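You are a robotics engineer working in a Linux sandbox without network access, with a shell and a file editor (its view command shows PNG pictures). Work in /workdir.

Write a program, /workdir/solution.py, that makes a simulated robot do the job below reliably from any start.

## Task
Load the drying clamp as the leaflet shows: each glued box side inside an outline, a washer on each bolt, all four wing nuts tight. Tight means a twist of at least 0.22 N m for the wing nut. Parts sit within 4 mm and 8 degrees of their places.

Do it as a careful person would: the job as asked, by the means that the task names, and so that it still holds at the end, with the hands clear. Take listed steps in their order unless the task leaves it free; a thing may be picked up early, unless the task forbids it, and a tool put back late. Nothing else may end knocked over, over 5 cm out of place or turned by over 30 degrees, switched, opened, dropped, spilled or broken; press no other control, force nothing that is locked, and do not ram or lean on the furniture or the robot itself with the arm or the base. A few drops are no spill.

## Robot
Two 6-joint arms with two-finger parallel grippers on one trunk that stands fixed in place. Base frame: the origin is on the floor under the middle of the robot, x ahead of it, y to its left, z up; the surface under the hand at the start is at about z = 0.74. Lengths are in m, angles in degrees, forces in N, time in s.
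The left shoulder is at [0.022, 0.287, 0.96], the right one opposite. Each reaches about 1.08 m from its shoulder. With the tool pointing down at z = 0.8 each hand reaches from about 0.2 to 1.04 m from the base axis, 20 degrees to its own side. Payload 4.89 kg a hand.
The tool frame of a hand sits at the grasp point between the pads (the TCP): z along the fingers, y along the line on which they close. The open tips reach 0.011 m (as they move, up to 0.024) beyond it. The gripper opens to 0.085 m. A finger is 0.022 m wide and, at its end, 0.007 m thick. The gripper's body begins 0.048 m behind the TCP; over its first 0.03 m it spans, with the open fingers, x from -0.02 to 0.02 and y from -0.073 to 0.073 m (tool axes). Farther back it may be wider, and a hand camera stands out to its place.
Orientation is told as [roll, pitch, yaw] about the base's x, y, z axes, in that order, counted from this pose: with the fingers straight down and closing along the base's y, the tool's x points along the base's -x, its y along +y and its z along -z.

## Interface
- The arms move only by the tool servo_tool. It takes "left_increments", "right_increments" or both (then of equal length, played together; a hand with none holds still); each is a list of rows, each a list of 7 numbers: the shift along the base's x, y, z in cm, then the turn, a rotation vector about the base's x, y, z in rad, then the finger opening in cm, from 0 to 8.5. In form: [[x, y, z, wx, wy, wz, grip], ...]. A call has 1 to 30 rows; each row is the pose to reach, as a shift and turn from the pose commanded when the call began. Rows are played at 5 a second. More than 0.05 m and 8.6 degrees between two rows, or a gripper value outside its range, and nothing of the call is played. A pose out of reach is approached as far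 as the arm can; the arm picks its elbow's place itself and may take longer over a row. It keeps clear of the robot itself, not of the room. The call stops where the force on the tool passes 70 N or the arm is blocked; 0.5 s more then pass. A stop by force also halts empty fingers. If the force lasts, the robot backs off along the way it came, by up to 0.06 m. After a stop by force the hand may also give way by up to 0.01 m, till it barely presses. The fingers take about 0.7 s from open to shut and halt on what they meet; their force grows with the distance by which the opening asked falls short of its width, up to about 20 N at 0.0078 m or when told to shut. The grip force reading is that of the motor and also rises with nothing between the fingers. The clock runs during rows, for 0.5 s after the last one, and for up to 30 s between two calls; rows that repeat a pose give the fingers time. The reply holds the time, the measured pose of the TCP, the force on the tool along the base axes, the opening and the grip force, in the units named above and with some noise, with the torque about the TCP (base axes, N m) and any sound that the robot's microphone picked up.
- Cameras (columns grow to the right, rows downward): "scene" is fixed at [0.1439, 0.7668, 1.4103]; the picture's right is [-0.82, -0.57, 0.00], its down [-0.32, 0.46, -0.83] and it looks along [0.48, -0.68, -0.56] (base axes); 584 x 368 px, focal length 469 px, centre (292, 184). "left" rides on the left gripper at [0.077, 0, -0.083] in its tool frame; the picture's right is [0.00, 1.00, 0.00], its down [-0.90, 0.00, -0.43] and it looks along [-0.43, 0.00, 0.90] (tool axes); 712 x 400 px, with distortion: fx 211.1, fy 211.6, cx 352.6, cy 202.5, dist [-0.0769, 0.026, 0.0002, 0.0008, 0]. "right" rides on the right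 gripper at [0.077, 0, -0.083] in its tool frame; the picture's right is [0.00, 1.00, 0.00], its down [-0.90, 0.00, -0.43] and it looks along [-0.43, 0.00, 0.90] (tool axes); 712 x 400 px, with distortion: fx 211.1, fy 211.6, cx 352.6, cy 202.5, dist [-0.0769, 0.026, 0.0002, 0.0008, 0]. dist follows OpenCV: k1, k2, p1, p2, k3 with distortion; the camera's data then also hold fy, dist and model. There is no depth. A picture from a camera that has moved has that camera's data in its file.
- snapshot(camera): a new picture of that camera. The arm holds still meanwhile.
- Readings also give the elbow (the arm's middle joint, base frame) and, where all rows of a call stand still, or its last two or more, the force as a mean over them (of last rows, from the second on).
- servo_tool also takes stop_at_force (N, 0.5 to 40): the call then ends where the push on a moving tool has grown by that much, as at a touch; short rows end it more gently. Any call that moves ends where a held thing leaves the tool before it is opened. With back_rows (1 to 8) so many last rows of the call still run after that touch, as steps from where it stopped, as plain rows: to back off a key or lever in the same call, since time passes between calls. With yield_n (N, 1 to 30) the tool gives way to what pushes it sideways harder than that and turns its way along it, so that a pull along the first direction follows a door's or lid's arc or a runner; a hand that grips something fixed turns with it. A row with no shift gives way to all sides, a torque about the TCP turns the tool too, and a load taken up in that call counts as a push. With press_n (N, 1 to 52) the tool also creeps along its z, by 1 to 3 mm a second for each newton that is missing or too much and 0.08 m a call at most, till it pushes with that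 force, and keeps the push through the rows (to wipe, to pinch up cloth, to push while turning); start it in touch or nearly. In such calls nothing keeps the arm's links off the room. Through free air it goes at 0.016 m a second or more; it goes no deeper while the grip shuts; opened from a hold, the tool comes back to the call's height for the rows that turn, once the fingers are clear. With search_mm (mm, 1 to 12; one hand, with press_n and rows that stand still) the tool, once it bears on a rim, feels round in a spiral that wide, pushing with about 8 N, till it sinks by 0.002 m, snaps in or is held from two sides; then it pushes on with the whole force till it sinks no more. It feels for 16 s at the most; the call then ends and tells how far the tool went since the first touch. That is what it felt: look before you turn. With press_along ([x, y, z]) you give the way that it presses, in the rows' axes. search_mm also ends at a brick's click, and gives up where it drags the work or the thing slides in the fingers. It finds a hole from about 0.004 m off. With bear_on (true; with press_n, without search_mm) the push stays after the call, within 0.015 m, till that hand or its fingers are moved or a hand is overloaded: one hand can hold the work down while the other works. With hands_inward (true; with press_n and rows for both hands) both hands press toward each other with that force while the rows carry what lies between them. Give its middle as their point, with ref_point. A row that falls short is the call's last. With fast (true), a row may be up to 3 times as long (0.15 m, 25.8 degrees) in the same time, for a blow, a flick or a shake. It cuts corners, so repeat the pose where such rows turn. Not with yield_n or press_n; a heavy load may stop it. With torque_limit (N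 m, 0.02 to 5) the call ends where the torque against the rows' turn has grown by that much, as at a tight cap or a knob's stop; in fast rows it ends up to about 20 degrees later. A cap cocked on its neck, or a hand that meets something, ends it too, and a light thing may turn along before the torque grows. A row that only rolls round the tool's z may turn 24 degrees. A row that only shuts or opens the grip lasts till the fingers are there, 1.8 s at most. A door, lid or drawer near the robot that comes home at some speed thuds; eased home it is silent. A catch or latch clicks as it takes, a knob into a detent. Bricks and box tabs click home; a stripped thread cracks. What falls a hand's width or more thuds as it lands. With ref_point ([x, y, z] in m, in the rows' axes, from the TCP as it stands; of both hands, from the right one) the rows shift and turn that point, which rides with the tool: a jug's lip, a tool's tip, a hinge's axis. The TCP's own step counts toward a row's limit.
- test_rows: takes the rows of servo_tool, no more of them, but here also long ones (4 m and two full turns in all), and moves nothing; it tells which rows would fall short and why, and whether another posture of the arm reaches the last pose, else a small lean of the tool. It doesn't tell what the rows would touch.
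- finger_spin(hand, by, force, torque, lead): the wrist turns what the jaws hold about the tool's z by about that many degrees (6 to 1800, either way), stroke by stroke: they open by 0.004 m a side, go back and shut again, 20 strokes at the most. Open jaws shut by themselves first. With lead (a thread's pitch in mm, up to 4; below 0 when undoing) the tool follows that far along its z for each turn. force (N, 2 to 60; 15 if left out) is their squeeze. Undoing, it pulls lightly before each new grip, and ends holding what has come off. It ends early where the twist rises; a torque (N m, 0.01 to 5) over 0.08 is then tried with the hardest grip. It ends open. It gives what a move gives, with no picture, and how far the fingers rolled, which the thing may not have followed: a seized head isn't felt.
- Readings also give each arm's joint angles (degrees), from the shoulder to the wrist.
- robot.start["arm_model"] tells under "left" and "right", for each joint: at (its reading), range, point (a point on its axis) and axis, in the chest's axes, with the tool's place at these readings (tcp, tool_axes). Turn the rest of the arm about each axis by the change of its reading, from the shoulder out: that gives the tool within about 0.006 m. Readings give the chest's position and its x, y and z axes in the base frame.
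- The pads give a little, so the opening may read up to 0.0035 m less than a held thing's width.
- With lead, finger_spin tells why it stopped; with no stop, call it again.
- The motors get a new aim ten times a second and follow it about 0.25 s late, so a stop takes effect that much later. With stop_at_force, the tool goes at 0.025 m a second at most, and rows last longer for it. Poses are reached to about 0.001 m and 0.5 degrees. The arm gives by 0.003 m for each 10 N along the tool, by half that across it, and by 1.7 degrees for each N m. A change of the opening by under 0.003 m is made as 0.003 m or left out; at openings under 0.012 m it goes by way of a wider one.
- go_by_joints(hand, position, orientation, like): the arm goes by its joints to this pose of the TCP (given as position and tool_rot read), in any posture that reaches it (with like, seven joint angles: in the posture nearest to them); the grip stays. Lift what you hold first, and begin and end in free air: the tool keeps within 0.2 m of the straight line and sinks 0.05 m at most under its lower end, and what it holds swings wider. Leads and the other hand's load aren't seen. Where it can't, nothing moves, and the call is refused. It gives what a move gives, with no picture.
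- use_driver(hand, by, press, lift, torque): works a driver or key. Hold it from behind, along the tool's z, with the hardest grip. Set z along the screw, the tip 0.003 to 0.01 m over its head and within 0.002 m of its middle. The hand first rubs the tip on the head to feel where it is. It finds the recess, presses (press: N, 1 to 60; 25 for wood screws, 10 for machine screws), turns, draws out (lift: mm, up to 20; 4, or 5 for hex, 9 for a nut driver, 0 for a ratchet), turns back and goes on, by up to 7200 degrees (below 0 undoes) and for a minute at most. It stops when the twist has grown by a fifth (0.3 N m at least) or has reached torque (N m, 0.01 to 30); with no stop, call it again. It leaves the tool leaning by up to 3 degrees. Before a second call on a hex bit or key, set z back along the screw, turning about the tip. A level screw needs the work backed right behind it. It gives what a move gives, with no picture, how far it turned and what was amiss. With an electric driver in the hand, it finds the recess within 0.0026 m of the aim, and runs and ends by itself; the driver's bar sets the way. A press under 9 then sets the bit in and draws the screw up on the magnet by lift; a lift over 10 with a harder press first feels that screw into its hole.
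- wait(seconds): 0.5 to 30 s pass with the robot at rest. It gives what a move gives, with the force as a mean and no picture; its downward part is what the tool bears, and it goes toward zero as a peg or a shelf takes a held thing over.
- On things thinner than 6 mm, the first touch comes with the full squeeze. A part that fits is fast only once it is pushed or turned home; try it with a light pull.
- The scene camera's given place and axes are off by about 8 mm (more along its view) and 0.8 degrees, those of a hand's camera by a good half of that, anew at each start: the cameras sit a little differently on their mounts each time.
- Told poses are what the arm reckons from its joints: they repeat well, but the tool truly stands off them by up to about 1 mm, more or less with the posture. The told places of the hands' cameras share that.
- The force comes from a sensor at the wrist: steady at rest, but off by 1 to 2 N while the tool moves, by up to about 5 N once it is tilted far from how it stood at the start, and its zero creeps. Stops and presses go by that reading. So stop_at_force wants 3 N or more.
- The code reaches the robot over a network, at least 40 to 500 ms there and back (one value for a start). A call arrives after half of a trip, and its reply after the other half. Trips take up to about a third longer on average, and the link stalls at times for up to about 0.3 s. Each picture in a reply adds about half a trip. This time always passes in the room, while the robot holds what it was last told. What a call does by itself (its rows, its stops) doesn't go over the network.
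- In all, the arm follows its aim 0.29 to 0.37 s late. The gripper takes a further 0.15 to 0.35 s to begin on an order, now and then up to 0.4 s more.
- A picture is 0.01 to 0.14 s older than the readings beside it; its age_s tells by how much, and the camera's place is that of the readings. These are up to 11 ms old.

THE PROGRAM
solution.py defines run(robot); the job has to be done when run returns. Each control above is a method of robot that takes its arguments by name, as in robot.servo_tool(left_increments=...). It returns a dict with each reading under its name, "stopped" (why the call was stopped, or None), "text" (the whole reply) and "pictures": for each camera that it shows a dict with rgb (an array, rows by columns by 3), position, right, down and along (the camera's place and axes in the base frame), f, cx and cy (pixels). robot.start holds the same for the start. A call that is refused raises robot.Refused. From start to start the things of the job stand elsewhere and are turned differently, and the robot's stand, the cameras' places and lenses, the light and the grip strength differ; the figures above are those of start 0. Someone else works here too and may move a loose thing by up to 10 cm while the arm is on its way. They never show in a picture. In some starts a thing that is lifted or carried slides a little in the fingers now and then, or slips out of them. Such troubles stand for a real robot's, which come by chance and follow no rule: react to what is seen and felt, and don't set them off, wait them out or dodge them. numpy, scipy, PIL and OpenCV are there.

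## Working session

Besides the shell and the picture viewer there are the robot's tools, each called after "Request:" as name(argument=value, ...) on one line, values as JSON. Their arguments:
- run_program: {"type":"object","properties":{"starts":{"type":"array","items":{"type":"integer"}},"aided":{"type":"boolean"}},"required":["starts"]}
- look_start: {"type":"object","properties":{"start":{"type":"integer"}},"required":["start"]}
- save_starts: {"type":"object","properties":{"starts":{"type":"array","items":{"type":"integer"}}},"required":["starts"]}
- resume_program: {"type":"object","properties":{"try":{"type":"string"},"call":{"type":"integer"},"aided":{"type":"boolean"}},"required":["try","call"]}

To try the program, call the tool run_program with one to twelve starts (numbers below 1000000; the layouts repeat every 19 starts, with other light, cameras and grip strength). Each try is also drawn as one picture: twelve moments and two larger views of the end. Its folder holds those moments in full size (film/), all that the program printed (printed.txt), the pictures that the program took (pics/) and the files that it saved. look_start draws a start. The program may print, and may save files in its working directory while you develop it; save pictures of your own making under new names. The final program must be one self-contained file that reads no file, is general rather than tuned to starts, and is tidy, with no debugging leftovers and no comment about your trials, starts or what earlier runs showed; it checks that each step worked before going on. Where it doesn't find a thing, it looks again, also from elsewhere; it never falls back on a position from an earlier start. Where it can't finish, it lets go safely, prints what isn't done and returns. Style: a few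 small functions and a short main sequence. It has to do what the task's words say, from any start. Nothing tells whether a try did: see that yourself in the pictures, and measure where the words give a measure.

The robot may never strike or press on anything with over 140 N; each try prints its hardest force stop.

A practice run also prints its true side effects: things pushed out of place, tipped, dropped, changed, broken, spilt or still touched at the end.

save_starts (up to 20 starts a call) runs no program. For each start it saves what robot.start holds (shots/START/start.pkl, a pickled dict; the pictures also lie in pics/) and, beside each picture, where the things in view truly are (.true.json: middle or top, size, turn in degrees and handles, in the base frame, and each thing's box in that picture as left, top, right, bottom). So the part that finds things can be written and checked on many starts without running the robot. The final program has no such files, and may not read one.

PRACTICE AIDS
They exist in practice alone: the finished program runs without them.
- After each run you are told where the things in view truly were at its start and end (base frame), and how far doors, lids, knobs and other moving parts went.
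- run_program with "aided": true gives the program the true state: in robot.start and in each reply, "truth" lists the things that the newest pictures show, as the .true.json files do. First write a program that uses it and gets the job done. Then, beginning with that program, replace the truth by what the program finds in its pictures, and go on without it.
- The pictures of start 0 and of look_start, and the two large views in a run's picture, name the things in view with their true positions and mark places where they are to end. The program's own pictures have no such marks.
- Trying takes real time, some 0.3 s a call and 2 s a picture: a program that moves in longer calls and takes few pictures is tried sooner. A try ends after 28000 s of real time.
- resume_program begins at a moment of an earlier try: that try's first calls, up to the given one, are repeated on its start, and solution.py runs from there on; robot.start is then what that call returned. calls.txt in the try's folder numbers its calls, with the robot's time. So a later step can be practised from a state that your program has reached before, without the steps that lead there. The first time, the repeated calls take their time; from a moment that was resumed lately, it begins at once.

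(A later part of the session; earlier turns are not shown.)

```bash
cd /workdir/dev; cat p9_nuts.py
```

```text
# ---------------------------------------------------------------- wing nuts

LEAD = 0.00125  # of the thread, for each turn
CAUGHT = BOLT_LENGTH - 0.0032  # a nut's height over the base as it catches the thread
SEAT = 3 * (SIDE_HEIGHT + CAUL_HEIGHT) + BATTEN_HEIGHT + WASHER_HEIGHT  # and when it is home
SNUG, STILL_TIGHT, TIGHT = 0.12, 0.30, 0.35  # N m
WING_GRIP = 0.013 + tip_reach(NUT.width)  # the TCP's height over a nut's underside while it is turned
PAST_WINGS = 0.052  # an opening at which the fingers clear the wings


def resting_pitches(held):
    """The tool's pitches at which the held nut would come to stand, or else to lie flat; with the room each needs."""
    axis = (held.pose @ LAID_DOWN if held.kind is LYING_NUT else held.pose)[:3, 2]
    pitches = np.arange(-30, 71, 2) * DEG
    tilts = np.arccos([(turn(y=pitch) @ DOWN)[2, :3] @ axis for pitch in pitches])
    return [(pitches[k], room) for goal, most, room in ((0, 30 * DEG, 0.001), (np.pi / 2, 8 * DEG, -0.003))
            for k in np.argsort(abs(tilts - goal)) if abs(tilts[k] - goal) < most]


def standing_pose(job, arm, held, taker):
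    """A tool pose that sets the held nut on the bare table in the taker's reach, or None."""
    obstacles = job.obstacles(arm)
    spots = [spot for spot in job.bare_spots(arm, 0.045) if taker.reaches(level(*spot[:2], TRANSIT) @ DOWN)]
    for (pitch, room), spot in product(resting_pitches(held), spots[:4]):
        tool = level(*spot, 75 * DEG * arm.outward) @ turn(y=pitch) @ DOWN
        points = carry(tool @ held.pose, held.kind.shape.points)
        tool = shift(*spot - [*points.mean(0)[:2], points[:, 2].min()]) @ tool
        if clearance(tool, PAST_WINGS, obstacles) > room:
            return tool
    return None


def stand_nut(job, taker):
    """Stands a nut where the taker can have it: a lying one is taken by its wing tips and turned upright."""
    arm = fetch(job, ANY_NUT, lambda arm, held: standing_pose(job, arm, held, taker) is not None)
    if arm is None:
        shove(job, ANY_NUT)
        raise Mishap("no wing nut was found that can be picked up")
    measure_hold(arm)
    tool = standing_pose(job, arm, arm.held, taker)
    if tool is None:
        raise Mishap("the wing nut can't be stood up as it is held")
    spot = Part(arm.held.kind, tool @ arm.held.pose).middle()
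    set_down(arm, tool)
    note('stood', (arm.pose[2, 3] - tool[2, 3]) * 1e3, slant(tool) / DEG, slant(arm.pose @ arm.held.pose @ (LAID_DOWN if arm.held.kind is LYING_NUT else np.eye(4))) / DEG, arm.force)
    let_go(arm, 0.016)
    arm.opening = 0.085
    views = [arm.look_at(spot, yaw * arm.outward, TRANSIT) for yaw in (np.pi / 2, 0)]
    job.loose += detect(ANY_NUT, views, spot[:2] - 0.05, spot[:2] + 0.05, [job.table(arm)])[:1]
    note('stands', [(p.kind is NUT, p.pose[:3, 3].round(3).tolist(), round(float(p.support), 2)) for p in job.loose[-1:]], spot)


def approach_to(job, bolt):
    """A bolt's seat, the arm that reaches it with the least lean of its tool, and that lean; in the base's frame."""
    seat = shift(*BOLTS[bolt], SEAT)
    for angle, arm in product(np.arange(0, 6, 0.5) * DEG, job.arms):
        pan = arm.posture(arm.clamp @ seat @ DOWN).pan - heading(arm.clamp)
        lean = turn(angle * np.sin(pan), -angle * np.cos(pan))
        highest = arm.clamp @ shift(*BOLTS[bolt], BOLT_LENGTH + HOVER) @ lean @ shift(z=WING_GRIP) @ DOWN
        if arm.posture(highest).stretch < 0.81:
            return seat, arm, lean
    raise Failed("a bolt is out of reach")


def nut_on_bolt(job, arm, seat):
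    """Looks at a bolt from two sides; returns the nut on it, posed in the base's frame, or None."""
    job.take_turn(arm).opening = 0.085
    pan = arm.posture(arm.clamp @ seat @ DOWN).pan
    views = [arm.look_at((arm.clamp @ seat)[:3, 3], pan + yaw * DEG, TRANSIT) for yaw in (-40, 50)]
    if clamp_has_moved(job, arm, views[-1], 0.0035):
        raise Mishap("the clamp has been moved")
    spread = [0.0015, 0.0015, 0.003, 0.005, 0.005, 0.15]
    fits = [fit_shape(NUT_SHAPE, arm.clamp @ seat @ level(0, 0, 0.003, yaw * DEG), views, spread)
            for yaw in range(0, 180, 20)]
    fit = max(fits, key=lambda fit: fit.support)
    pose = np.linalg.inv(arm.clamp) @ fit.pose
    note('on bolt?', [round(float(f.support), 2) for f in fits], (pose - seat)[:3, 3] * 1e3, heading(pose) / DEG)
    return Part(NUT, level(*pose[:3, 3], heading(pose))) if fit.support > 0.34 else None


def turn_nut(arm, nut, angles, give=(0, 0), **options):
    """Pinches the wings and turns them clockwise, following the thread; returns whether the twist ended that."""
    before, roll = arm.pose, arm.posture(arm.pose).roll
    arm.opening = 0.0
    poses = [shift(*give) @ arm.aim @ level(0, 0, angle * LEAD / (2 * np.pi), angle) for angle in angles]
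    stopped = arm.play(poses, **options)
    turned = roll - arm.posture(arm.pose).roll
    aside = arm.clamp[:3, :3].T @ (arm.pose - before)[:3, 3]  # giving way, the tool ends mirrored about the bolt
    nut.pose = shift(*aside[:2] / 2, -turned * LEAD / (2 * np.pi)) @ nut.pose @ turn(z=-turned)
    if options: note('stroke', bool(stopped), round(turned / DEG), arm.width * 1e3, (nut.pose[:3, 3] * 1e3).round(1), arm.force, arm.torque[2])
    if arm.width < NUT.width / 2:
        raise Mishap("the fingers lost a wing nut on its bolt")
    if stopped and "torque" not in stopped:
        raise Mishap(f"a wing nut's turn was stopped: {stopped}")
    return stopped is not None


def stroke(arm, nut, step, **options):
    """Turns a nut as far as the wrist goes, giving way sideways; returns whether the twist ended that."""
    angle = min(arm.posture(arm.pose).roll + np.pi / 2, 27 * step)
    return turn_nut(arm, nut, np.linspace(0, angle, int(np.ceil(angle / step)) + 1), yield_n=2, **options)


def catch_thread(arm, place):
    """Feels the held nut onto its bolt and turns it till it withstands a pull; returns it, in the base's frame."""
    tips = arm.clamp[2, 3] + BOLT_LENGTH
    for _ in range(3):
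        arm.settle(tool_for(arm, place, tips + HOVER))
        arm.feel(tool_for(arm, place, tips - 0.004), step=0.002)
        note('touch', ((arm.pose @ arm.held.pose)[2, 3] - tips) * 1e3, arm.force)
        arm.play([arm.aim] * 2, press_n=5, search_mm=4)
        pose = np.linalg.inv(arm.clamp) @ arm.pose @ arm.held.pose
        note('searched', (arm.pose @ arm.held.pose - place)[:2, 3] * 1e3, (pose[2, 3] - BOLT_LENGTH) * 1e3, arm.force)
        nut = Part(NUT, level(*pose[:2, 3], CAUGHT, heading(pose)))
        stroke(arm, nut, 12 * DEG, press_n=4, torque_limit=2 * SNUG)
        if arm.feel(shift(z=0.008) @ arm.aim, 8, 0.002):
            arm.held = None
            return nut
    raise Mishap("the wing nut doesn't catch its thread")


def start_nut(job, arm, seat, lean):
    """Brings a nut to a bolt and starts it on the thread; returns it, posed in the base's frame."""
    places = [seat @ lean @ turn(z=yaw * DEG) for yaw in range(0, 360, 30)]

    def upright(arm, held):
        return slant(held.pose) < DEG and choose_place(job, arm, held, places) is not None

    for _ in range(4):
        if fetch(job, (NUT,), upright, [arm]):
            place = hover(job, arm, places)
            return catch_thread(arm, place @ turn(z=np.pi / 2 - arm.posture(arm.pose).roll))
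        stand_nut(job, arm)
    raise Mishap("no wing nut stays upright")


def wing_grip(arm, nut, lean):
    """The tool's pose at the wings of a nut on its bolt, the wrist wound back for a stroke."""
    tools = [arm.clamp @ shift(*nut.pose[:3, 3]) @ lean @ level(0, 0, WING_GRIP, heading(nut.pose) + yaw) @ DOWN
             for yaw in (np.pi / 2, -np.pi / 2)]
    return min(tools, key=lambda tool: abs(wrap(arm.posture(tool).roll - 35 * DEG)))


def straddle(job, arm, nut, lean):
    """Brings the open fingers round the wings of a nut on its bolt: from afar, or back from the last stroke."""
    tool, arm.opening = wing_grip(arm, nut, lean), PAST_WINGS
    if np.linalg.norm((arm.pose - tool)[:3, 3]) > 0.015:
        job.take_turn(arm).travel(tool)
        if clamp_has_moved(job, arm, arm.look(), 0.0035):
            raise Mishap("the clamp has been moved")
        nut.pose[:2, 3] = np.sign(nut.pose[:2, 3]) * BOLTS[0]
        if arm.feel(wing_grip(arm, nut, lean), 5):
            raise Mishap("the fingers met something beside a wing nut")
        return
    back = arm.posture(tool).roll - arm.posture(arm.aim).roll
    angles = np.linspace(back, 0, int(np.ceil(abs(back) / (22.6 * DEG))) + 1)
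    arm.play([arm.aim] + [tool @ turn(z=angle) for angle in angles] + [tool])


def run_nut_down(job, bolt):
    """Runs a nut down a bolt to just short of its seat: pulled home alone, it would tip the stack."""
    seat, arm, lean = approach_to(job, bolt)
    nut = nut_on_bolt(job, arm, seat) or start_nut(job, arm, seat, lean)
    job.wanted = None
    while nut.pose[2, 3] > SEAT + 0.0014:
        straddle(job, arm, nut, lean)
        if stroke(arm, nut, 22.6 * DEG, torque_limit=SNUG):
            break
    job.nuts[bolt] = nut
    let_go(arm, PAST_WINGS)


def make_snug(job, arm, nut, lean):
    for _ in range(8):
        straddle(job, arm, nut, lean)
        if stroke(arm, nut, 7 * DEG, torque_limit=SNUG):
            return
    raise Mishap("a wing nut turns on and on")


def make_tight(job, arm, nut, lean):
    """Turns the nut on in small steps, giving way sideways and reading the twist at rest; returns that twist."""
    for grips_before in range(6):
        straddle(job, arm, nut, lean)
        arm.play([arm.aim] * 3)
        idle_force, idle_torque, step = arm.force, arm.torque, 2
        arm.grip(0.0)
        for steps_before in range(18):
            at_once = grips_before == 0 and steps_before < 3
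            if not at_once:
                job.twists.clear()  # tightening one nut can ease the others
            turn_nut(arm, nut, [step * DEG] * 3, 0.00005 * (arm.force - idle_force)[:2])
            twist = (arm.torque - idle_torque)[2]
            note('twist', twist, step, idle_torque[2], arm.width * 1e3, arm.force - idle_force)
            if twist > (STILL_TIGHT if at_once else TIGHT):
                return twist
            if arm.width > NUT.width + 0.002:
                raise Mishap("a wing nut prises the fingers open")
            step = 2 if at_once else np.clip(50 * (STILL_TIGHT - twist), 2, 6)
    raise Mishap("a wing nut turns on and on")


def tighten(job, bolt, way):
    """Goes to a bolt's nut and tightens it in this way; returns what that way tells."""
    seat, arm, lean = approach_to(job, bolt)
    nut = job.nuts.pop(bolt, None) or nut_on_bolt(job, arm, seat)
    if nut is None:
        raise Mishap("a wing nut is not seen on its bolt")
    note('tighten', bolt, way.__name__)
    outcome = way(job, arm, nut, lean)
    job.nuts[bolt] = nut
    let_go(arm, PAST_WINGS)
    return outcome


def check_seat(job, bolt):
    seat, arm, _ = approach_to(job, bolt)
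    nut = nut_on_bolt(job, arm, seat)
    if nut is None or nut.pose[2, 3] > SEAT + 0.004:
        raise Mishap("a wing nut is not seen down on its washer")
```

```bash
cd /workdir/dev; cat pa_main.py; cat eP.py; cat rec.py
```

```text
# ---------------------------------------------------------------- the job

CROSSWISE = (0, 2, 1, 3)  # the bolts' numbers


def leaflet(clamp):
    """The parts in the leaflet's order, each with the poses in the base's frame at which it lies right."""
    far_first = sorted(BOLTS, key=lambda bolt: -carry(clamp, [*bolt, 0]) @ [1, 0.5, 0])
    steps, z = [], 0.0
    for kind in (SIDE, CAUL, SIDE, CAUL, SIDE, CAUL, BATTEN, WASHER):
        spots = {CAUL: [(0, 0)], WASHER: far_first}.get(kind, [(0.048, 0), (-0.048, 0)])
        yaws = np.arange(0, 360, 10 if kind is WASHER else 180) * DEG
        steps += [(kind, [level(*spot, z, yaw) for yaw in yaws]) for spot in spots]
        z += kind.shape.prisms[0].top[0, 2]
    return steps


def load_next(job):
    """Loads the first part of the leaflet whose place is still free."""
    for kind, places in leaflet(job.arms[0].clamp):
        if not any(part.kind is kind and np.linalg.norm((part.pose - places[0])[:3, 3]) < 0.004 for part in job.stack):
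            return load(job, kind, places)


def clear_hand(arm):
    """Puts back what the hand still holds, unless that is stuck, and gets the hand clear."""
    if arm.holds() and not arm.feel(shift(z=0.02) @ arm.aim, 9):
        set_down(arm, arm.put_back)
    let_go(arm)


def attempt(job, step, *arguments):
    """Does a step; after a mishap it clears the hand, looks round and tries again."""
    for tries in range(12):
        try:
            if tries:
                job.shaken |= job.busy.held is not None and not job.busy.holds()
                clear_hand(job.busy)
                if job.wanted and (job.lacks(job.wanted) or tries > 1):
                    look_for_missing(job)
            return step(job, *arguments)
        except Mishap as mishap:
            print(f"Mishap: {mishap}.")
            reason = mishap
    raise Failed(reason)


def tighten_all(job):
    """Goes round the nuts till all four are tight together: tightening one can ease another."""
    for bolt in 7 * CROSSWISE:
        job.twists[bolt] = attempt(job, tighten, bolt, make_tight)
        if len(job.twists) == len(BOLTS):
            return
    raise Failed("the wing nuts don't stay tight")


def load_clamp(job):
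    for step in (calibrate, survey):
        for arm in job.arms:
            attempt(job, step, arm)
    save(job)
    while len(job.stack) < len(leaflet(job.arms[0].clamp)):
        attempt(job, load_next)
        save(job)
    for bolt in CROSSWISE:
        attempt(job, run_nut_down, bolt)
        save(job)
    for bolt in CROSSWISE:
        attempt(job, tighten, bolt, make_snug)
    save(job)
    tighten_all(job)
    save(job)
    for bolt in CROSSWISE:
        attempt(job, check_seat, bolt)


def withdraw(arm):
    for step in (clear_hand, Arm.park):
        try:
            step(arm)
        except Mishap as mishap:
            print(f"Mishap: {mishap}.")


def run(robot):
    job = Job(robot)
    try:
        load_clamp(job)
        print("The clamp is loaded; its nuts bear", ", ".join(f"{twist:.2f}" for twist in job.twists.values()), "N m.")
    except Exception as failure:  # whatever has gone wrong, the hands still have to let go
        print(f"Not done: {failure}. Of 15 parts {len(job.stack)} are loaded; of 4 wing nuts {len(job.nuts)} are on,"
              " and these aren't known to be tight.")
    for arm in job.arms:
        withdraw(arm)

def profile(job):
    for bolt in CROSSWISE:
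        seat, arm, lean = approach_to(job, bolt)
        nut = nut_on_bolt(job, arm, seat)
        note('tracked', (job.nuts[bolt].pose[:3, 3] * 1e3).round(1), heading(job.nuts[bolt].pose) / DEG % 180, 'seen', heading(nut.pose) / DEG % 180)
        nut = Part(NUT, level(*job.nuts[bolt].pose[:3, 3], heading(nut.pose)))
        straddle(job, arm, nut, lean)
        t0 = arm.torque[2]
        arm.grip(0.0)
        r0, rows = arm.posture(arm.pose).roll, [(0, round(arm.torque[2] - t0, 2))]
        base = arm.aim.copy()
        for k in range(1, 4):
            arm.play([base @ turn(z=1.5 * k * DEG)] * 2)
            rows.append((round((r0 - arm.posture(arm.pose).roll) / DEG, 1), round(arm.torque[2] - t0, 2)))
            if abs(arm.torque[2] - t0) > 0.36: break
        note('profile', bolt, [(float(a), float(b)) for a, b in rows], arm.width)
        let_go(arm, PAST_WINGS)
_load_clamp = load_clamp
def load_clamp(job):
    _load_clamp(job)
    note('all done; profile follows')
    profile(job)


import pickle as _pk, sys
_log = []
_tag = ['']
_look = Arm.look
def _rec(self):
    r = self.robot.snapshot(camera=self.side)
    pic = r['pictures'][self.side]
    d = {k: v for k, v in pic.items() if k != 'rgb'}
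    d['png'] = cv2.imencode('.png', np.ascontiguousarray(pic['rgb']))[1]
    with open('views.pkl', 'ab') as f:
        _pk.dump(dict(pic=d, side=self.side, mount=self.mount, tool=self.pose, width=self.width, tag=_tag[0] or sys._getframe(1).f_code.co_name + '<' + sys._getframe(2).f_code.co_name, truth=r.get('truth'), clamp=self.clamp, held=(self.held.kind.name, self.held.kind is LYING_NUT, self.held.pose) if self.held else None), f)
    _log.append(1)
    v = View(pic, self.mount, self.pose, self.width, self.held); v.n = len(_log) - 1
    return v
Arm.look = _rec
def show(a, tag):
    e = Rotation.from_matrix((a.pose @ DOWN)[:3, :3]).as_euler('xyz', degrees=True)
    print(tag, a.pose[:3, 3].round(4), e.round(1), 'w', a.width, 'f', a.force, 't', a.torque)
def tool(x, y, z, yaw=0, pitch=0): return level(x, y, z, yaw*DEG) @ turn(y=pitch*DEG) @ DOWN
def six(d): return np.round(np.asarray(d)*np.r_[[1e3]*3, [1/DEG]*3], 1).tolist()
_print = print
def print(*a, quiet=False, name='log.txt'):
    with open(name, 'a') as f: _print(*a, file=f)
    if not quiet: _print(*[str(x)[:70] for x in a])
def note(*a, name='log.txt'): print('#%d' % len(_log), *[np.round(x, 3).tolist() if isinstance(x, (float, np.ndarray)) else x for x in a], quiet=True, name=name)
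def trace(*a): note(*a, name='trace.txt')
_calls = [0]
_init = Job.__init__
class _Counted:
    def __init__(self, robot): self._r = robot
    def __getattr__(self, k):
        v = getattr(self._r, k)
        if k in ('servo_tool', 'snapshot', 'wait', 'finger_spin', 'test_rows', 'go_by_joints'):
            def f(*a, **kw):
                _calls[0] += 1
                r = v(*a, **kw)
                if r.get('stopped') and 'as much as was asked' not in r['stopped'] and 'torque grew' not in r['stopped']: print('   [call %d stopped: %s]' % (_calls[0], r['stopped'][:110]), quiet=True)
                snd = [l for l in r.get('text', '').split('\n') if 'sound' in l.lower()]
                if snd: print('   [call %d %s]' % (_calls[0], snd), quiet=True)
                return r
            return f
        return v
def _init2(self, robot): _init(self, _Counted(robot))
Job.__init__ = _init2
_KINDS = dict(LEAFLET=LEAFLET, BASE=BASE, BOARD=BOARD, CAUL=CAUL, SIDE=SIDE, BATTEN=BATTEN, WASHER=WASHER, NUT=NUT, LYING_NUT=LYING_NUT)
def _enc(p): return [k for k, v in _KINDS.items() if v is p.kind][0], p.pose.tolist(), float(p.support)
def save(job):
    print('--- saved at call', _calls[0], 'stack', len(job.stack), len(job.nuts), quiet=True)
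    with open('state_%d.py' % _calls[0], 'w') as f:
        f.write('\nSTATE = ' + repr(dict(arms=[(a.mount.tolist(), a.clamp.tolist(), min(9., float(a.wall))) for a in job.arms], boards=[_enc(p) for p in [job.leaflet] + job.boards], loose=[_enc(p) for p in job.loose], stack=[_enc(p) for p in job.stack], nuts={k: _enc(p) for k, p in job.nuts.items()}, calls=_calls[0])) + '\n')
def restore(robot):
    job = Job(robot)
    for a, (m, c, w) in zip(job.arms, STATE['arms']): a.mount, a.clamp, a.wall = np.array(m), np.array(c), w
    for k in ('boards', 'loose', 'stack'): setattr(job, k, [Part(_KINDS[n], np.array(p), s) for n, p, s in STATE[k]])
    job.leaflet = job.boards.pop(0)
    _calls[0] = STATE['calls']
    job.nuts = {k: Part(_KINDS[n], np.array(p), s) for k, (n, p, s) in STATE.get('nuts', {}).items()}
    job.busy = job.arms[0]
    return job

_load_clamp0 = load_clamp
def load_clamp(job):
    import traceback
    try: _load_clamp0(job)
    except Exception:
        print(traceback.format_exc()[-1500:], quiet=True); raise
```

```bash
cd /workdir/dev; diff ../dev_bak4/p9_nuts.py p9_nuts.py | grep -v "^---" | cut -c1-170 | sed -n 1,200p
```

```text
11d10
< STANDING_SPOTS = list(product((0.20, 0.12, 0.28, 0.04), (-0.26, -0.22, -0.30)))  # outward and ahead from the clamp
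26,28c25
<     spots = [arm.clamp[:3, 3] + [x, y * arm.outward, -BASE_HEIGHT] for y, x in STANDING_SPOTS]
<     spots = [spot for spot in spots if taker.reaches(level(*spot[:2], TRANSIT) @ DOWN)
<              and min(part.kind.shape.gap(carry(np.linalg.inv(part.pose), spot)) for part in obstacles) > 0.045]
>     spots = [spot for spot in job.bare_spots(arm, 0.045) if taker.reaches(level(*spot[:2], TRANSIT) @ DOWN)]
78c75,76
<     fits = [fit_shape(NUT_SHAPE, arm.clamp @ seat @ level(0, 0, 0.003, yaw * DEG), views, spread) for yaw in range(0, 180, 20)]
>     fits = [fit_shape(NUT_SHAPE, arm.clamp @ seat @ level(0, 0, 0.003, yaw * DEG), views, spread)
>             for yaw in range(0, 180, 20)]
85c83
< def turn_nut(arm, nut, angles, **options):
> def turn_nut(arm, nut, angles, give=(0, 0), **options):
89c87,88
<     stopped = arm.play([arm.aim @ level(0, 0, angle * LEAD / (2 * np.pi), angle) for angle in angles], **options)
>     poses = [shift(*give) @ arm.aim @ level(0, 0, angle * LEAD / (2 * np.pi), angle) for angle in angles]
>     stopped = arm.play(poses, **options)
108c107
<     """Feels the held nut onto its bolt and turns it till it withstands a pull; returns it, posed in the base's frame."""
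>     """Feels the held nut onto its bolt and turns it till it withstands a pull; returns it, in the base's frame."""
140,141c139,140
< def straddle(job, arm, nut, lean):
<     """Brings the open fingers round the wings of a nut on its bolt, the wrist wound back for a stroke."""
> def wing_grip(arm, nut, lean):
>     """The tool's pose at the wings of a nut on its bolt, the wrist wound back for a stroke."""
144,145c143,148
<     tool = min(tools, key=lambda tool: abs(wrap(arm.posture(tool).roll - 35 * DEG)))
<     arm.opening = PAST_WINGS
>     return min(tools, key=lambda tool: abs(wrap(arm.posture(tool).roll - 35 * DEG)))
> 
> 
> def straddle(job, arm, nut, lean):
>     """Brings the open fingers round the wings of a nut on its bolt: from afar, or back from the last stroke."""
>     tool, arm.opening = wing_grip(arm, nut, lean), PAST_WINGS
150c153,154
<         if arm.feel(tool, 5):
>         nut.pose[:2, 3] = np.sign(nut.pose[:2, 3]) * BOLTS[0]
>         if arm.feel(wing_grip(arm, nut, lean), 5):
161a166
>     job.wanted = None
179c184
<     """Turns the nut on in small steps, reading the twist at rest; returns whether it was tight from the first."""
>     """Turns the nut on in small steps, giving way sideways and reading the twist at rest; returns that twist."""
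183c188
<         idle, step = arm.torque[2], 2
>         idle_force, idle_torque, step = arm.force, arm.torque, 2
186,188c191,196
<             turn_nut(arm, nut, [step * DEG] * 3)
<             twist, at_once = arm.torque[2] - idle, grips_before == 0 and steps_before < 3
<             note('twist', twist, step, idle, arm.width * 1e3, arm.force)
>             at_once = grips_before == 0 and steps_before < 3
>             if not at_once:
>                 job.twists.clear()  # tightening one nut can ease the others
>             turn_nut(arm, nut, [step * DEG] * 3, 0.00005 * (arm.force - idle_force)[:2])
>             twist = (arm.torque - idle_torque)[2]
>             note('twist', twist, step, idle_torque[2], arm.width * 1e3, arm.force - idle_force)
190c198,200
<                 return at_once
>                 return twist
>             if arm.width > NUT.width + 0.002:
>                 raise Mishap("a wing nut prises the fingers open")
```

```bash
cd /workdir/dev; cat p2_arm.py; grep -n "def clamp_has_moved" -A22 p*.py; grep -n "def move_clamp" -A14 p*.py; grep -n "def let_go" -A16 p*.py
```

```text
# ---------------------------------------------------------------- moving an arm

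Posture = namedtuple("Posture", "stretch pan roll room")


class Arm:
    """One arm with its gripper and hand camera."""

    def __init__(self, robot, side):
        self.robot, self.side = robot, side
        self.outward = 1 if side == "left" else -1
        self.mount = np.eye(4)  # the camera's true pose in its told frame
        self.clamp = None  # the clamp base's pose as this arm reckons it
        self.wall = np.inf  # how far out on this arm's side a wall stands
        self.held = None  # the part in the fingers, posed in the tool's frame
        self.put_back = None  # the tool's pose at which that part can be set down again
        self.read(robot.start)
        self.aim = self.pose.copy()
        self.opening = min(self.width, 0.085)

    def read(self, reply):
        angles = reply[self.side + "_tool_rot"]
        self.pose = shift(*reply[self.side + "_position"])
        self.pose[:3, :3] = Rotation.from_euler("xyz", angles, degrees=True).as_matrix() @ DOWN[:3, :3]
        self.width = reply[self.side + "_width"]
        self.force = np.array(reply[self.side + "_ft_force"])
        self.torque = np.array(reply[self.side + "_ft_torque"])
        return reply

    def posture(self, pose):
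        """With the tool at this pose: the arm's stretch, its pan and last joint's angles, its room from the wall."""
        wrist = pose[:3, 3] - 0.242 * pose[:3, 2] - [0.06, 0.42 * self.outward, 0.96]
        pan = np.arctan2(wrist[1], wrist[0]) + self.outward * np.arcsin(min(1, 0.133 / np.hypot(*wrist[:2])))
        ahead, across = np.array([np.cos(pan), np.sin(pan), 0]), np.array([-np.sin(pan), np.cos(pan), 0])
        link = unit(np.cross(pose[:3, 2], across))
        wrist = wrist - 0.1 * link
        roll = np.arctan2(-link @ pose[:3, 1], -link @ pose[:3, 0])
        room = self.wall - 0.42 - self.outward * (wrist @ ahead) * ahead[1] - FOREARM_BULK
        return Posture(np.hypot(wrist @ ahead, wrist[2]), pan, roll, room)

    def reaches(self, pose):
        stretch, _, roll, room = self.posture(pose)
        return stretch < 0.81 and abs(roll) < 172 * DEG and room > 0

    def lean_and_yaw(self, pose):
        """An orientation as a lean and a yaw, the yaw counted as the wrist's range has it."""
        axis = np.cross([0, 0, -1], pose[:3, 2])
        lean = unit(axis) * np.arctan2(np.linalg.norm(axis), -pose[2, 2])
        _, pan, roll, _ = self.posture(pose)
        yaw = heading(turn(*-lean) @ pose @ DOWN)
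        return np.r_[lean[:2], pan + roll + wrap(yaw - pan - roll)]

    def play(self, poses, **options):
        """Sends poses as rows; returns why the call was stopped, or None."""
        rows = [[*(100 * (pose[:3, 3] - self.aim[:3, 3])), *rotation_between(self.aim, pose), 100 * self.opening]
                for pose in poses]
        try:
            reply = self.read(self.robot.servo_tool(**{self.side + "_increments": np.array(rows).tolist()}, **options))
        except self.robot.Refused as refusal:
            raise Mishap(f"a move of the {self.side} arm was refused: {refusal}") from refusal
        self.aim = poses[-1].copy()
        astray = (np.linalg.norm(self.pose[:3, 3] - self.aim[:3, 3]) > 0.0015
                  or np.linalg.norm(rotation_between(self.pose, self.aim)) > 0.5 * DEG)
        if astray or reply["stopped"] or "press_n" in options or "yield_n" in options:
            self.aim = self.pose.copy()
        return reply["stopped"]

    def go(self, goal, step=0.04, hold=0, **options):
        """Moves in a straight line; returns why it was stopped, or None."""
        start = np.r_[self.aim[:3, 3], self.lean_and_yaw(self.aim)]
        way = np.r_[goal[:3, 3], self.lean_and_yaw(goal)] - start
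        swing = np.linalg.norm(way[3:5]) + abs(way[5])
        count = int(max(np.linalg.norm(way[:3]) / step, swing / (8 * DEG))) + 1
        path = [start + way * k / count for k in range(1, count + 1)]
        path = [shift(*s[:3]) @ turn(s[3], s[4]) @ turn(z=s[5]) @ DOWN for s in path] + [goal] * hold
        for first in range(0, len(path), 21):
            stopped = self.play(path[first:first + 21], **options)
            if stopped:
                return stopped
        return None

    def move(self, goal, step=0.04, hold=0):
        """Moves through free air."""
        stopped = self.go(goal, step, hold)
        if stopped:
            raise Mishap(f"the {self.side} arm was stopped: {stopped}")

    def raised(self, pose):
        """The pose at the transit height or over it, drawn in toward the shoulder as far as the reach asks."""
        pose, pan = shift(z=max(0, TRANSIT - pose[2, 3])) @ pose, self.posture(pose).pan
        while self.posture(pose).stretch > 0.81 and pose[0, 3] > 0.5:
            pose = shift(-0.002 * np.cos(pan), -0.002 * np.sin(pan)) @ pose
        return pose

    def rise(self):
        """Goes up to the transit height, straight up as far as the arm reaches."""
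        lifts = np.arange(TRANSIT - self.aim[2, 3], 0.003, -0.005)
        straight = [lift for lift in lifts if self.posture(shift(z=lift) @ self.aim).stretch < 0.812]
        if straight:
            self.move(shift(z=straight[0]) @ self.aim, 0.016)
        if len(straight) < len(lifts):
            self.move(self.raised(self.aim))

    def travel(self, goal):
        """Goes up, and across to above the goal."""
        self.rise()
        self.move(self.raised(goal), hold=1)

    def park(self):
        self.travel(level(0.4, 0.42 * self.outward, 1.0) @ DOWN)

    def settle(self, goal):
        """Goes to a pose, and makes up for it where the readings show that it fell short."""
        self.move(goal, 0.015, hold=1)
        trace('settle', 0, distance(self.pose, goal) * 1e3, np.linalg.norm(rotation_between(self.pose, goal)) / DEG)
        if distance(self.pose, goal) > 0.0007:
            self.aim = self.pose.copy()
            self.play([goal] * 2)

    def grip(self, opening):
        self.opening = opening
        self.play([self.aim] * 4)

    def holds(self):
        """Whether the opening is that of the part taken."""
        return self.held is not None and abs(self.width - self.held.kind.width) < min(0.004, 0.6 * self.held.kind.width)

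    def lowest(self):
        """The height of the finger tips or, where that is lower, of the underside of what they hold."""
        tips = carry(self.pose, gripper_shape(round(1000 * self.width)).hull)[:, 2].min()
        return min(tips, (self.pose @ self.held.pose)[2, 3])

    def feel(self, goal, force=3.0, step=0.004):
        """Moves slowly until the goal or a touch; returns whether it touched."""
        stopped = self.go(goal, step, stop_at_force=force)
        if self.held and not self.holds():
            raise Mishap(f"the {self.held.kind.name} slipped out of the fingers")
        return stopped is not None

    def look(self):
        picture = self.robot.snapshot(camera=self.side)["pictures"][self.side]
        return View(picture, self.mount, self.pose, self.width, self.held)

    def within_reach(self, pose, pivot):
        """The pose, kept off the wall and swung back toward the shoulder about a point as far as the reach asks."""
        while self.posture(pose).room < 0.005:
            pose = shift(y=-0.005 * self.outward) @ pose
        pan = self.posture(pose).pan
        for angle in np.arange(0, 50, 2) * DEG:
            swung = shift(*pivot) @ turn(angle * np.sin(pan), -angle * np.cos(pan)) @ shift(*-pivot) @ pose
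            swung[2, 3] = max(swung[2, 3], pose[2, 3])
            if self.posture(swung).stretch < 0.8:
                break
        roll = self.posture(swung).roll
        return swung @ turn(z=roll - np.clip(roll, -168 * DEG, 168 * DEG))

    def look_at(self, point, yaw, height):
        """A picture with the point clear of the fingers; to see past a load, from higher up and farther back."""
        slope, height = (0.11, height + 0.1) if self.held else (-0.16, height)
        ahead = CAMERA_IN_TOOL[0] + slope * (height - CAMERA_IN_TOOL[2] - point[2])
        self.rise()
        self.move(self.within_reach(level(*point[:2], height, yaw) @ shift(ahead) @ DOWN, np.array(point)), hold=2)
        return self.look()


p7_scene.py:146:def clamp_has_moved(job, arm, view, tolerance=0.0018):
p7_scene.py-147-    """Whether a picture shows the clamp elsewhere than it was; if so, it is measured anew. A creep is followed."""
p7_scene.py-148-    fit = fit_shape(job.clamp_kind().shape, arm.clamp, [view], ON_TABLE)
p7_scene.py-149-    note('clamp', fit.support, fit.in_view, six(departure(arm.clamp, fit.pose))[:2], six(departure(arm.clamp, fit.pose))[5])
p7_scene.py-150-    change = np.linalg.norm(carry(fit.pose, BASE_SHAPE.points) - carry(arm.clamp, BASE_SHAPE.points), axis=1).max()
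p7_scene.py-151-    moved = (fit.in_view > 0.08 and fit.support < 0.25) or change * fit.in_view > tolerance
p7_scene.py-152-    if moved:
p7_scene.py-153-        relocate_clamp(job, arm)
p7_scene.py-154-    elif not arm.held and fit.in_view > 0.5 and fit.support > 0.35:
p7_scene.py-155-        job.move_clamp(arm, fit.pose)
p7_scene.py-156-    return moved
p7_scene.py-157-
p7_scene.py-158-
p7_scene.py-159-def rail_direction(washer, views):
p7_scene.py-160-    """The washer's pose, turned so that the fingers close across the rail under it."""
p7_scene.py-161-    poses = [washer @ turn(z=angle) for angle in np.arange(0, 180, 7.5) * DEG]
p7_scene.py-162-    return max(poses, key=lambda pose: sum(Probe(view, RAIL_SHAPE, pose, 2).peaks()[1].sum() for view in views))
p7_scene.py-163-
p7_scene.py-164-
p7_scene.py-165-def pale_begins(views, start, end, across):
p7_scene.py-166-    """The point on the way from start to end at which the table gives way to something pale."""
p7_scene.py-167-    points, tones = np.linspace(start, end, 80), []
p7_scene.py-168-    for point in points:
p7_scene.py:43:    def move_clamp(self, arm, pose):
p7_scene.py-44-        """Takes the clamp's pose as this arm has seen it, and passes the change on to the other arm."""
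p7_scene.py-45-        change = pose @ np.linalg.inv(arm.clamp)
p7_scene.py-46-        for each in [each for each in self.arms if distance(each.clamp, arm.clamp) < 0.007]:
p7_scene.py-47-            each.clamp = change @ each.clamp
p7_scene.py-48-
p7_scene.py-49-    def loaded(self):
p7_scene.py-50-        return self.stack + list(self.nuts.values())
p7_scene.py-51-
p7_scene.py-52-    def lacks(self, kinds):
p7_scene.py-53-        """Whether a part of these kinds is not accounted for."""
p7_scene.py-54-        return sum(part.kind in kinds for part in self.loose + self.loaded()) < PARTS_LIST[kinds]
p7_scene.py-55-
p7_scene.py-56-    def in_turn(self, kinds):
p7_scene.py-57-        """The loose parts of these kinds that may be taken now: any that lie on or against the clamp come first."""
p8_handle.py:213:def let_go(arm, room=0.008):
p8_handle.py-214-    arm.held = None
p8_handle.py-215-    arm.grip(min(0.085, max(arm.opening, arm.width + room)))
p8_handle.py-216-    arm.rise()
p8_handle.py-217-
p8_handle.py-218-
p8_handle.py-219-def set_down(arm, tool):
p8_handle.py-220-    """Lowers the held part until it rests, about where the tool has this pose."""
p8_handle.py-221-    arm.travel(tool)
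p8_handle.py-222-    if not arm.feel(shift(z=0.008) @ tool, 6):
p8_handle.py-223-        arm.feel(shift(z=-0.005) @ tool, step=0.002)
p8_handle.py-224-
p8_handle.py-225-
p8_handle.py-226-def tool_for(arm, place, z, aside=(0, 0)):
p8_handle.py-227-    """The tool's pose that holds the part over a place, at a height."""
p8_handle.py-228-    return shift(*aside, z - place[2, 3]) @ place @ np.linalg.inv(arm.held.pose)
p8_handle.py-229-
```

```bash
cd /workdir; ls runs | tail -30 | tr '\n' ' '; echo; L=$(ls -d runs/025*72*); echo $L; n=$(grep -n "tighten 0 make_snug" $L/log.txt | head -1 | cut -d: -f1); sed -n "$n,\$p" $L/log.txt | cut -c1-150 | head -120
```

```text
023_start19 023_start21 023_start24 023_start25 023_start26 023_start27 023_start30 023_start31 023_start33 023_start34 024_start19 024_start20 024_start22 024_start24 024_start25 024_start26 024_start30 024_start31 025_start68 025_start70 025_start71 025_start72 025_start73 025_start74 025_start76 025_start81 025_start83 025_start85 025_start86 025_start94 
runs/025_start72
#134 tighten 0 make_snug
#135 clamp 0.442 0.82 [0.3, -0.3] 0.2
#135 stroke False 180 3.9 [47.1, 49.3, 74.6] [5.3, 1.7, -1.7] 0.08
#135 stroke False 180 3.9 [46.0, 48.4, 73.9] [3.2, 0.7, -1.7] 0.06
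#135 stroke True 167 3.9 [46.2, 49.8, 73.3] [-0.1, -0.1, -1.5] -0.06
#135 tighten 2 make_snug
#136 clamp 0.481 0.901 [-0.0, 0.2] -0.0
#136 stroke False 180 3.9 [-48.8, -52.3, 74.5] [3.7, 0.6, -1.8] 0.08
#136 stroke False 180 3.9 [-49.0, -52.7, 73.9] [0.8, -0.3, -1.7] 0.1
#136 stroke True 42 3.9 [-49.2, -52.6, 73.8] [0.7, -0.2, -1.6] -0.09
#136 tighten 1 make_snug
#137 clamp 0.495 0.856 [0.1, -0.1] 0.1
#137 stroke False 180 3.9 [-48.4, 50.2, 74.5] [3.7, 0.5, -1.5] 0.05
#137 stroke False 180 3.9 [-48.9, 49.2, 73.9] [4.0, 0.6, -1.3] 0.06
#137 stroke True 175 3.9 [-49.3, 49.6, 73.3] [0.9, -0.6, -1.5] -0.08
#137 tighten 3 make_snug
#138 clamp 0.487 0.998 [0.2, -0.1] -0.4
#138 stroke False 181 3.9 [47.3, -51.8, 74.5] [4.1, 0.9, -1.3] 0.05
#138 stroke False 179 3.9 [46.8, -51.9, 73.9] [2.9, 0.7, -1.2] 0.08
#138 stroke True 28 3.9 [47.2, -52.1, 73.8] [1.0, -0.4, -1.5] -0.06
--- saved at call 727 stack 15 4
#138 tighten 0 make_tight
#139 clamp 0.462 0.796 [0.2, 0.2] 0.6
#139 twist 0.12 2 0.03 3.9 [1.6, -2.7, -0.3]
#139 twist 0.16 2 0.03 3.9 [0.8, -1.2, -0.3]
#139 twist 0.15 2 0.03 3.9 [3.0, 0.0, -0.4]
#139 twist 0.21 2 0.03 4.3 [4.6, -3.6, 0.0]
#139 twist 0.22 4.5 0.03 4.3 [4.1, -2.1, 0.7]
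#139 twist 0.22 4.0 0.03 4.7 [2.9, -3.4, 0.9]
#139 twist 0.22 4.0 0.03 5.1 [6.2, -4.5, 0.4]
#139 twist 0.22 4.0 0.03 5.1 [6.8, -5.1, 0.3]
#139 twist 0.23 4.0 0.03 5.1 [7.5, -5.5, -0.3]
#139 twist 0.2 3.5 0.03 5.5 [6.1, -4.9, 0.2]
   [call 743 stopped: stopped in row 3 (left hand): the held thing left the tool; the commanded pose is now the measured one]
Mishap: the fingers lost a wing nut on its bolt.
#141 clamp 0.508 0.994 [0.6, 0.4] -0.4
#141 on bolt? [0.42, 0.22, 0.23, 0.25, 0.24, 0.23, 0.26, 0.27, 0.43] [0.177, -1.398, -0.583] 166.327
#141 tighten 0 make_tight
#142 clamp 0.476 0.787 [-0.2, 0.1] -0.0
#142 twist 0.32 2 0.03 4.3 [2.8, 1.5, -0.1]
#142 tighten 2 make_tight
#143 clamp 0.551 0.789 [-0.1, -0.0] -0.1
#143 twist 0.06 2 0.01 3.9 [-0.2, -0.1, 0.0]
#143 twist 0.06 2 0.01 3.9 [0.0, 0.1, -0.1]
#143 twist 0.06 2 0.01 3.9 [-0.4, -0.1, -0.3]
#143 twist 0.08 2 0.01 3.9 [-0.1, 0.1, 0.2]
#143 twist 0.07 6.0 0.01 3.9 [-0.1, 0.4, 0.2]
#143 twist 0.07 6.0 0.01 3.9 [-0.1, 0.6, -0.2]
#143 twist 0.07 6.0 0.01 3.9 [-0.5, 0.2, -0.1]
#143 twist 0.11 6.0 0.01 3.9 [-1.9, 2.7, 0.2]
#143 twist 0.1 6.0 0.01 3.9 [1.3, 3.0, 0.0]
#143 twist 0.15 6.0 0.01 3.9 [0.7, 2.6, 0.1]
#143 twist 0.12 6.0 0.01 3.9 [-2.3, 2.6, 0.2]
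#143 twist 0.13 6.0 0.01 3.9 [0.9, 3.0, 0.1]
#143 twist 0.16 6.0 0.01 3.9 [0.3, 3.6, 0.6]
#143 twist 0.13 6.0 0.01 3.9 [3.5, 1.0, -0.2]
#143 twist 0.11 6.0 0.01 3.9 [3.1, 1.1, -0.4]
#143 twist 0.15 6.0 0.01 3.9 [3.2, 1.2, 0.2]
#143 twist 0.15 6.0 0.01 3.9 [-0.2, 1.1, 0.1]
#143 twist 0.16 6.0 0.01 3.9 [2.8, 0.8, 0.1]
#143 twist 0.17 2 0.02 3.9 [2.5, 0.5, -0.2]
#143 twist 0.15 6.0 0.02 3.9 [2.4, 0.7, -0.4]
#143 twist 0.19 6.0 0.02 3.9 [2.5, 1.2, -0.7]
#143 twist 0.2 5.5 0.02 3.9 [2.8, 1.2, -0.5]
#143 twist 0.23 5.0 0.02 4.3 [2.9, 1.0, -0.5]
#143 twist 0.24 3.5 0.02 4.3 [2.9, 0.6, -0.3]
#143 twist 0.26 3.0 0.02 4.3 [0.2, 0.4, -0.1]
#143 twist 0.25 2.0 0.02 4.3 [-0.4, -0.5, -0.6]
#143 twist 0.24 2.5 0.02 4.3 [-0.5, 0.2, -0.4]
#143 twist 0.27 3.0 0.02 4.3 [-0.2, -0.3, -0.7]
#143 twist 0.27 2.0 0.02 4.3 [0.1, -0.7, -0.5]
#143 twist 0.3 2.0 0.02 4.3 [-0.2, 0.5, -0.3]
#143 twist 0.29 2.0 0.02 4.3 [0.0, -0.4, -0.4]
#143 twist 0.31 2.0 0.02 4.3 [-0.1, -0.7, -0.5]
#143 twist 0.54 2.0 0.02 4.7 [-0.1, -0.5, -0.4]
#143 tighten 1 make_tight
#144 clamp 0.546 0.815 [-0.3, 0.0] -0.5
#144 twist 0.06 2 0.02 3.9 [0.7, 0.4, -0.1]
#144 twist 0.07 2 0.02 3.9 [-0.3, 0.2, -0.2]
#144 twist 0.05 2 0.02 3.9 [-0.6, 0.7, 0.1]
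#144 twist 0.07 2 0.02 3.9 [-0.6, 0.5, -0.1]
#144 twist 0.12 6.0 0.02 3.9 [-0.3, 0.8, 0.1]
#144 twist 0.15 6.0 0.02 3.9 [-0.7, 0.3, 0.1]
#144 twist 0.18 6.0 0.02 3.9 [0.3, 0.8, 0.0]
#144 twist 0.22 6.0 0.02 3.9 [-2.2, 3.2, 0.8]
#144 twist 0.25 4.0 0.02 4.3 [-2.3, 3.3, 0.5]
#144 twist 0.26 2.5 0.02 4.3 [-0.5, 0.4, 0.1]
#144 twist 0.25 2.0 0.02 4.3 [-0.4, 0.4, 0.3]
#144 twist 0.3 2.5 0.02 4.3 [-2.1, 2.7, 0.6]
#144 twist 0.29 2.0 0.02 4.3 [0.0, 0.0, -0.1]
#144 twist 0.29 2.0 0.02 4.3 [-2.0, 2.3, -0.1]
#144 twist 0.3 2.0 0.02 4.3 [1.0, 0.7, -0.4]
#144 twist 0.36 2.0 0.02 4.3 [-1.2, 2.4, -0.4]
#144 tighten 3 make_tight
#145 clamp 0.523 0.859 [0.6, -0.4] 0.0
#145 twist 0.03 2 0.02 3.9 [-0.1, -0.4, -0.1]
#145 twist 0.02 2 0.02 3.9 [-0.2, 0.2, -0.1]
#145 twist 0.01 2 0.02 3.9 [0.1, 0.0, 0.1]
#145 twist 0.05 2 0.02 3.9 [0.0, 0.0, 0.0]
#145 twist 0.04 6.0 0.02 3.9 [0.1, 0.5, 0.0]
#145 twist 0.05 6.0 0.02 3.9 [-2.1, 2.5, 0.2]
#145 twist 0.04 6.0 0.02 3.9 [-1.8, 2.9, 0.2]
#145 twist 0.04 6.0 0.02 3.9 [-2.0, 2.4, -0.2]
#145 twist 0.05 6.0 0.02 3.9 [-1.8, 2.6, 0.0]
#145 twist 0.04 6.0 0.02 3.9 [-2.1, 2.9, 0.4]
#145 twist 0.06 6.0 0.02 3.9 [0.9, 3.8, -0.6]
#145 twist 0.05 6.0 0.02 3.9 [0.8, 3.5, -0.6]
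#145 twist 0.05 6.0 0.02 3.9 [0.6, 3.1, -0.3]
#145 twist 0.1 6.0 0.02 3.9 [2.6, 1.1, -0.3]
#145 twist 0.11 6.0 0.02 3.9 [0.7, 3.6, -0.2]
#145 twist 0.12 6.0 0.02 3.9 [2.9, 1.0, -0.3]
#145 twist 0.17 6.0 0.02 3.9 [2.7, 1.1, -0.1]
#145 twist 0.21 6.0 0.02 3.9 [3.0, 1.2, -0.2]
#145 twist 0.2 2 0.02 3.9 [3.2, 0.3, -0.4]
#145 twist 0.24 5.0 0.02 4.3 [3.4, 0.6, 0.1]
#145 twist 0.27 3.0 0.02 4.3 [3.0, 0.8, 0.0]
#145 twist 0.29 2.0 0.02 4.3 [3.5, 0.5, -0.3]
#145 twist 0.36 2.0 0.02 4.3 [0.4, 3.2, 0.7]
#145 tighten 0 make_tight
#146 clamp 0.484 0.819 [0.1, 0.7] 0.2
```

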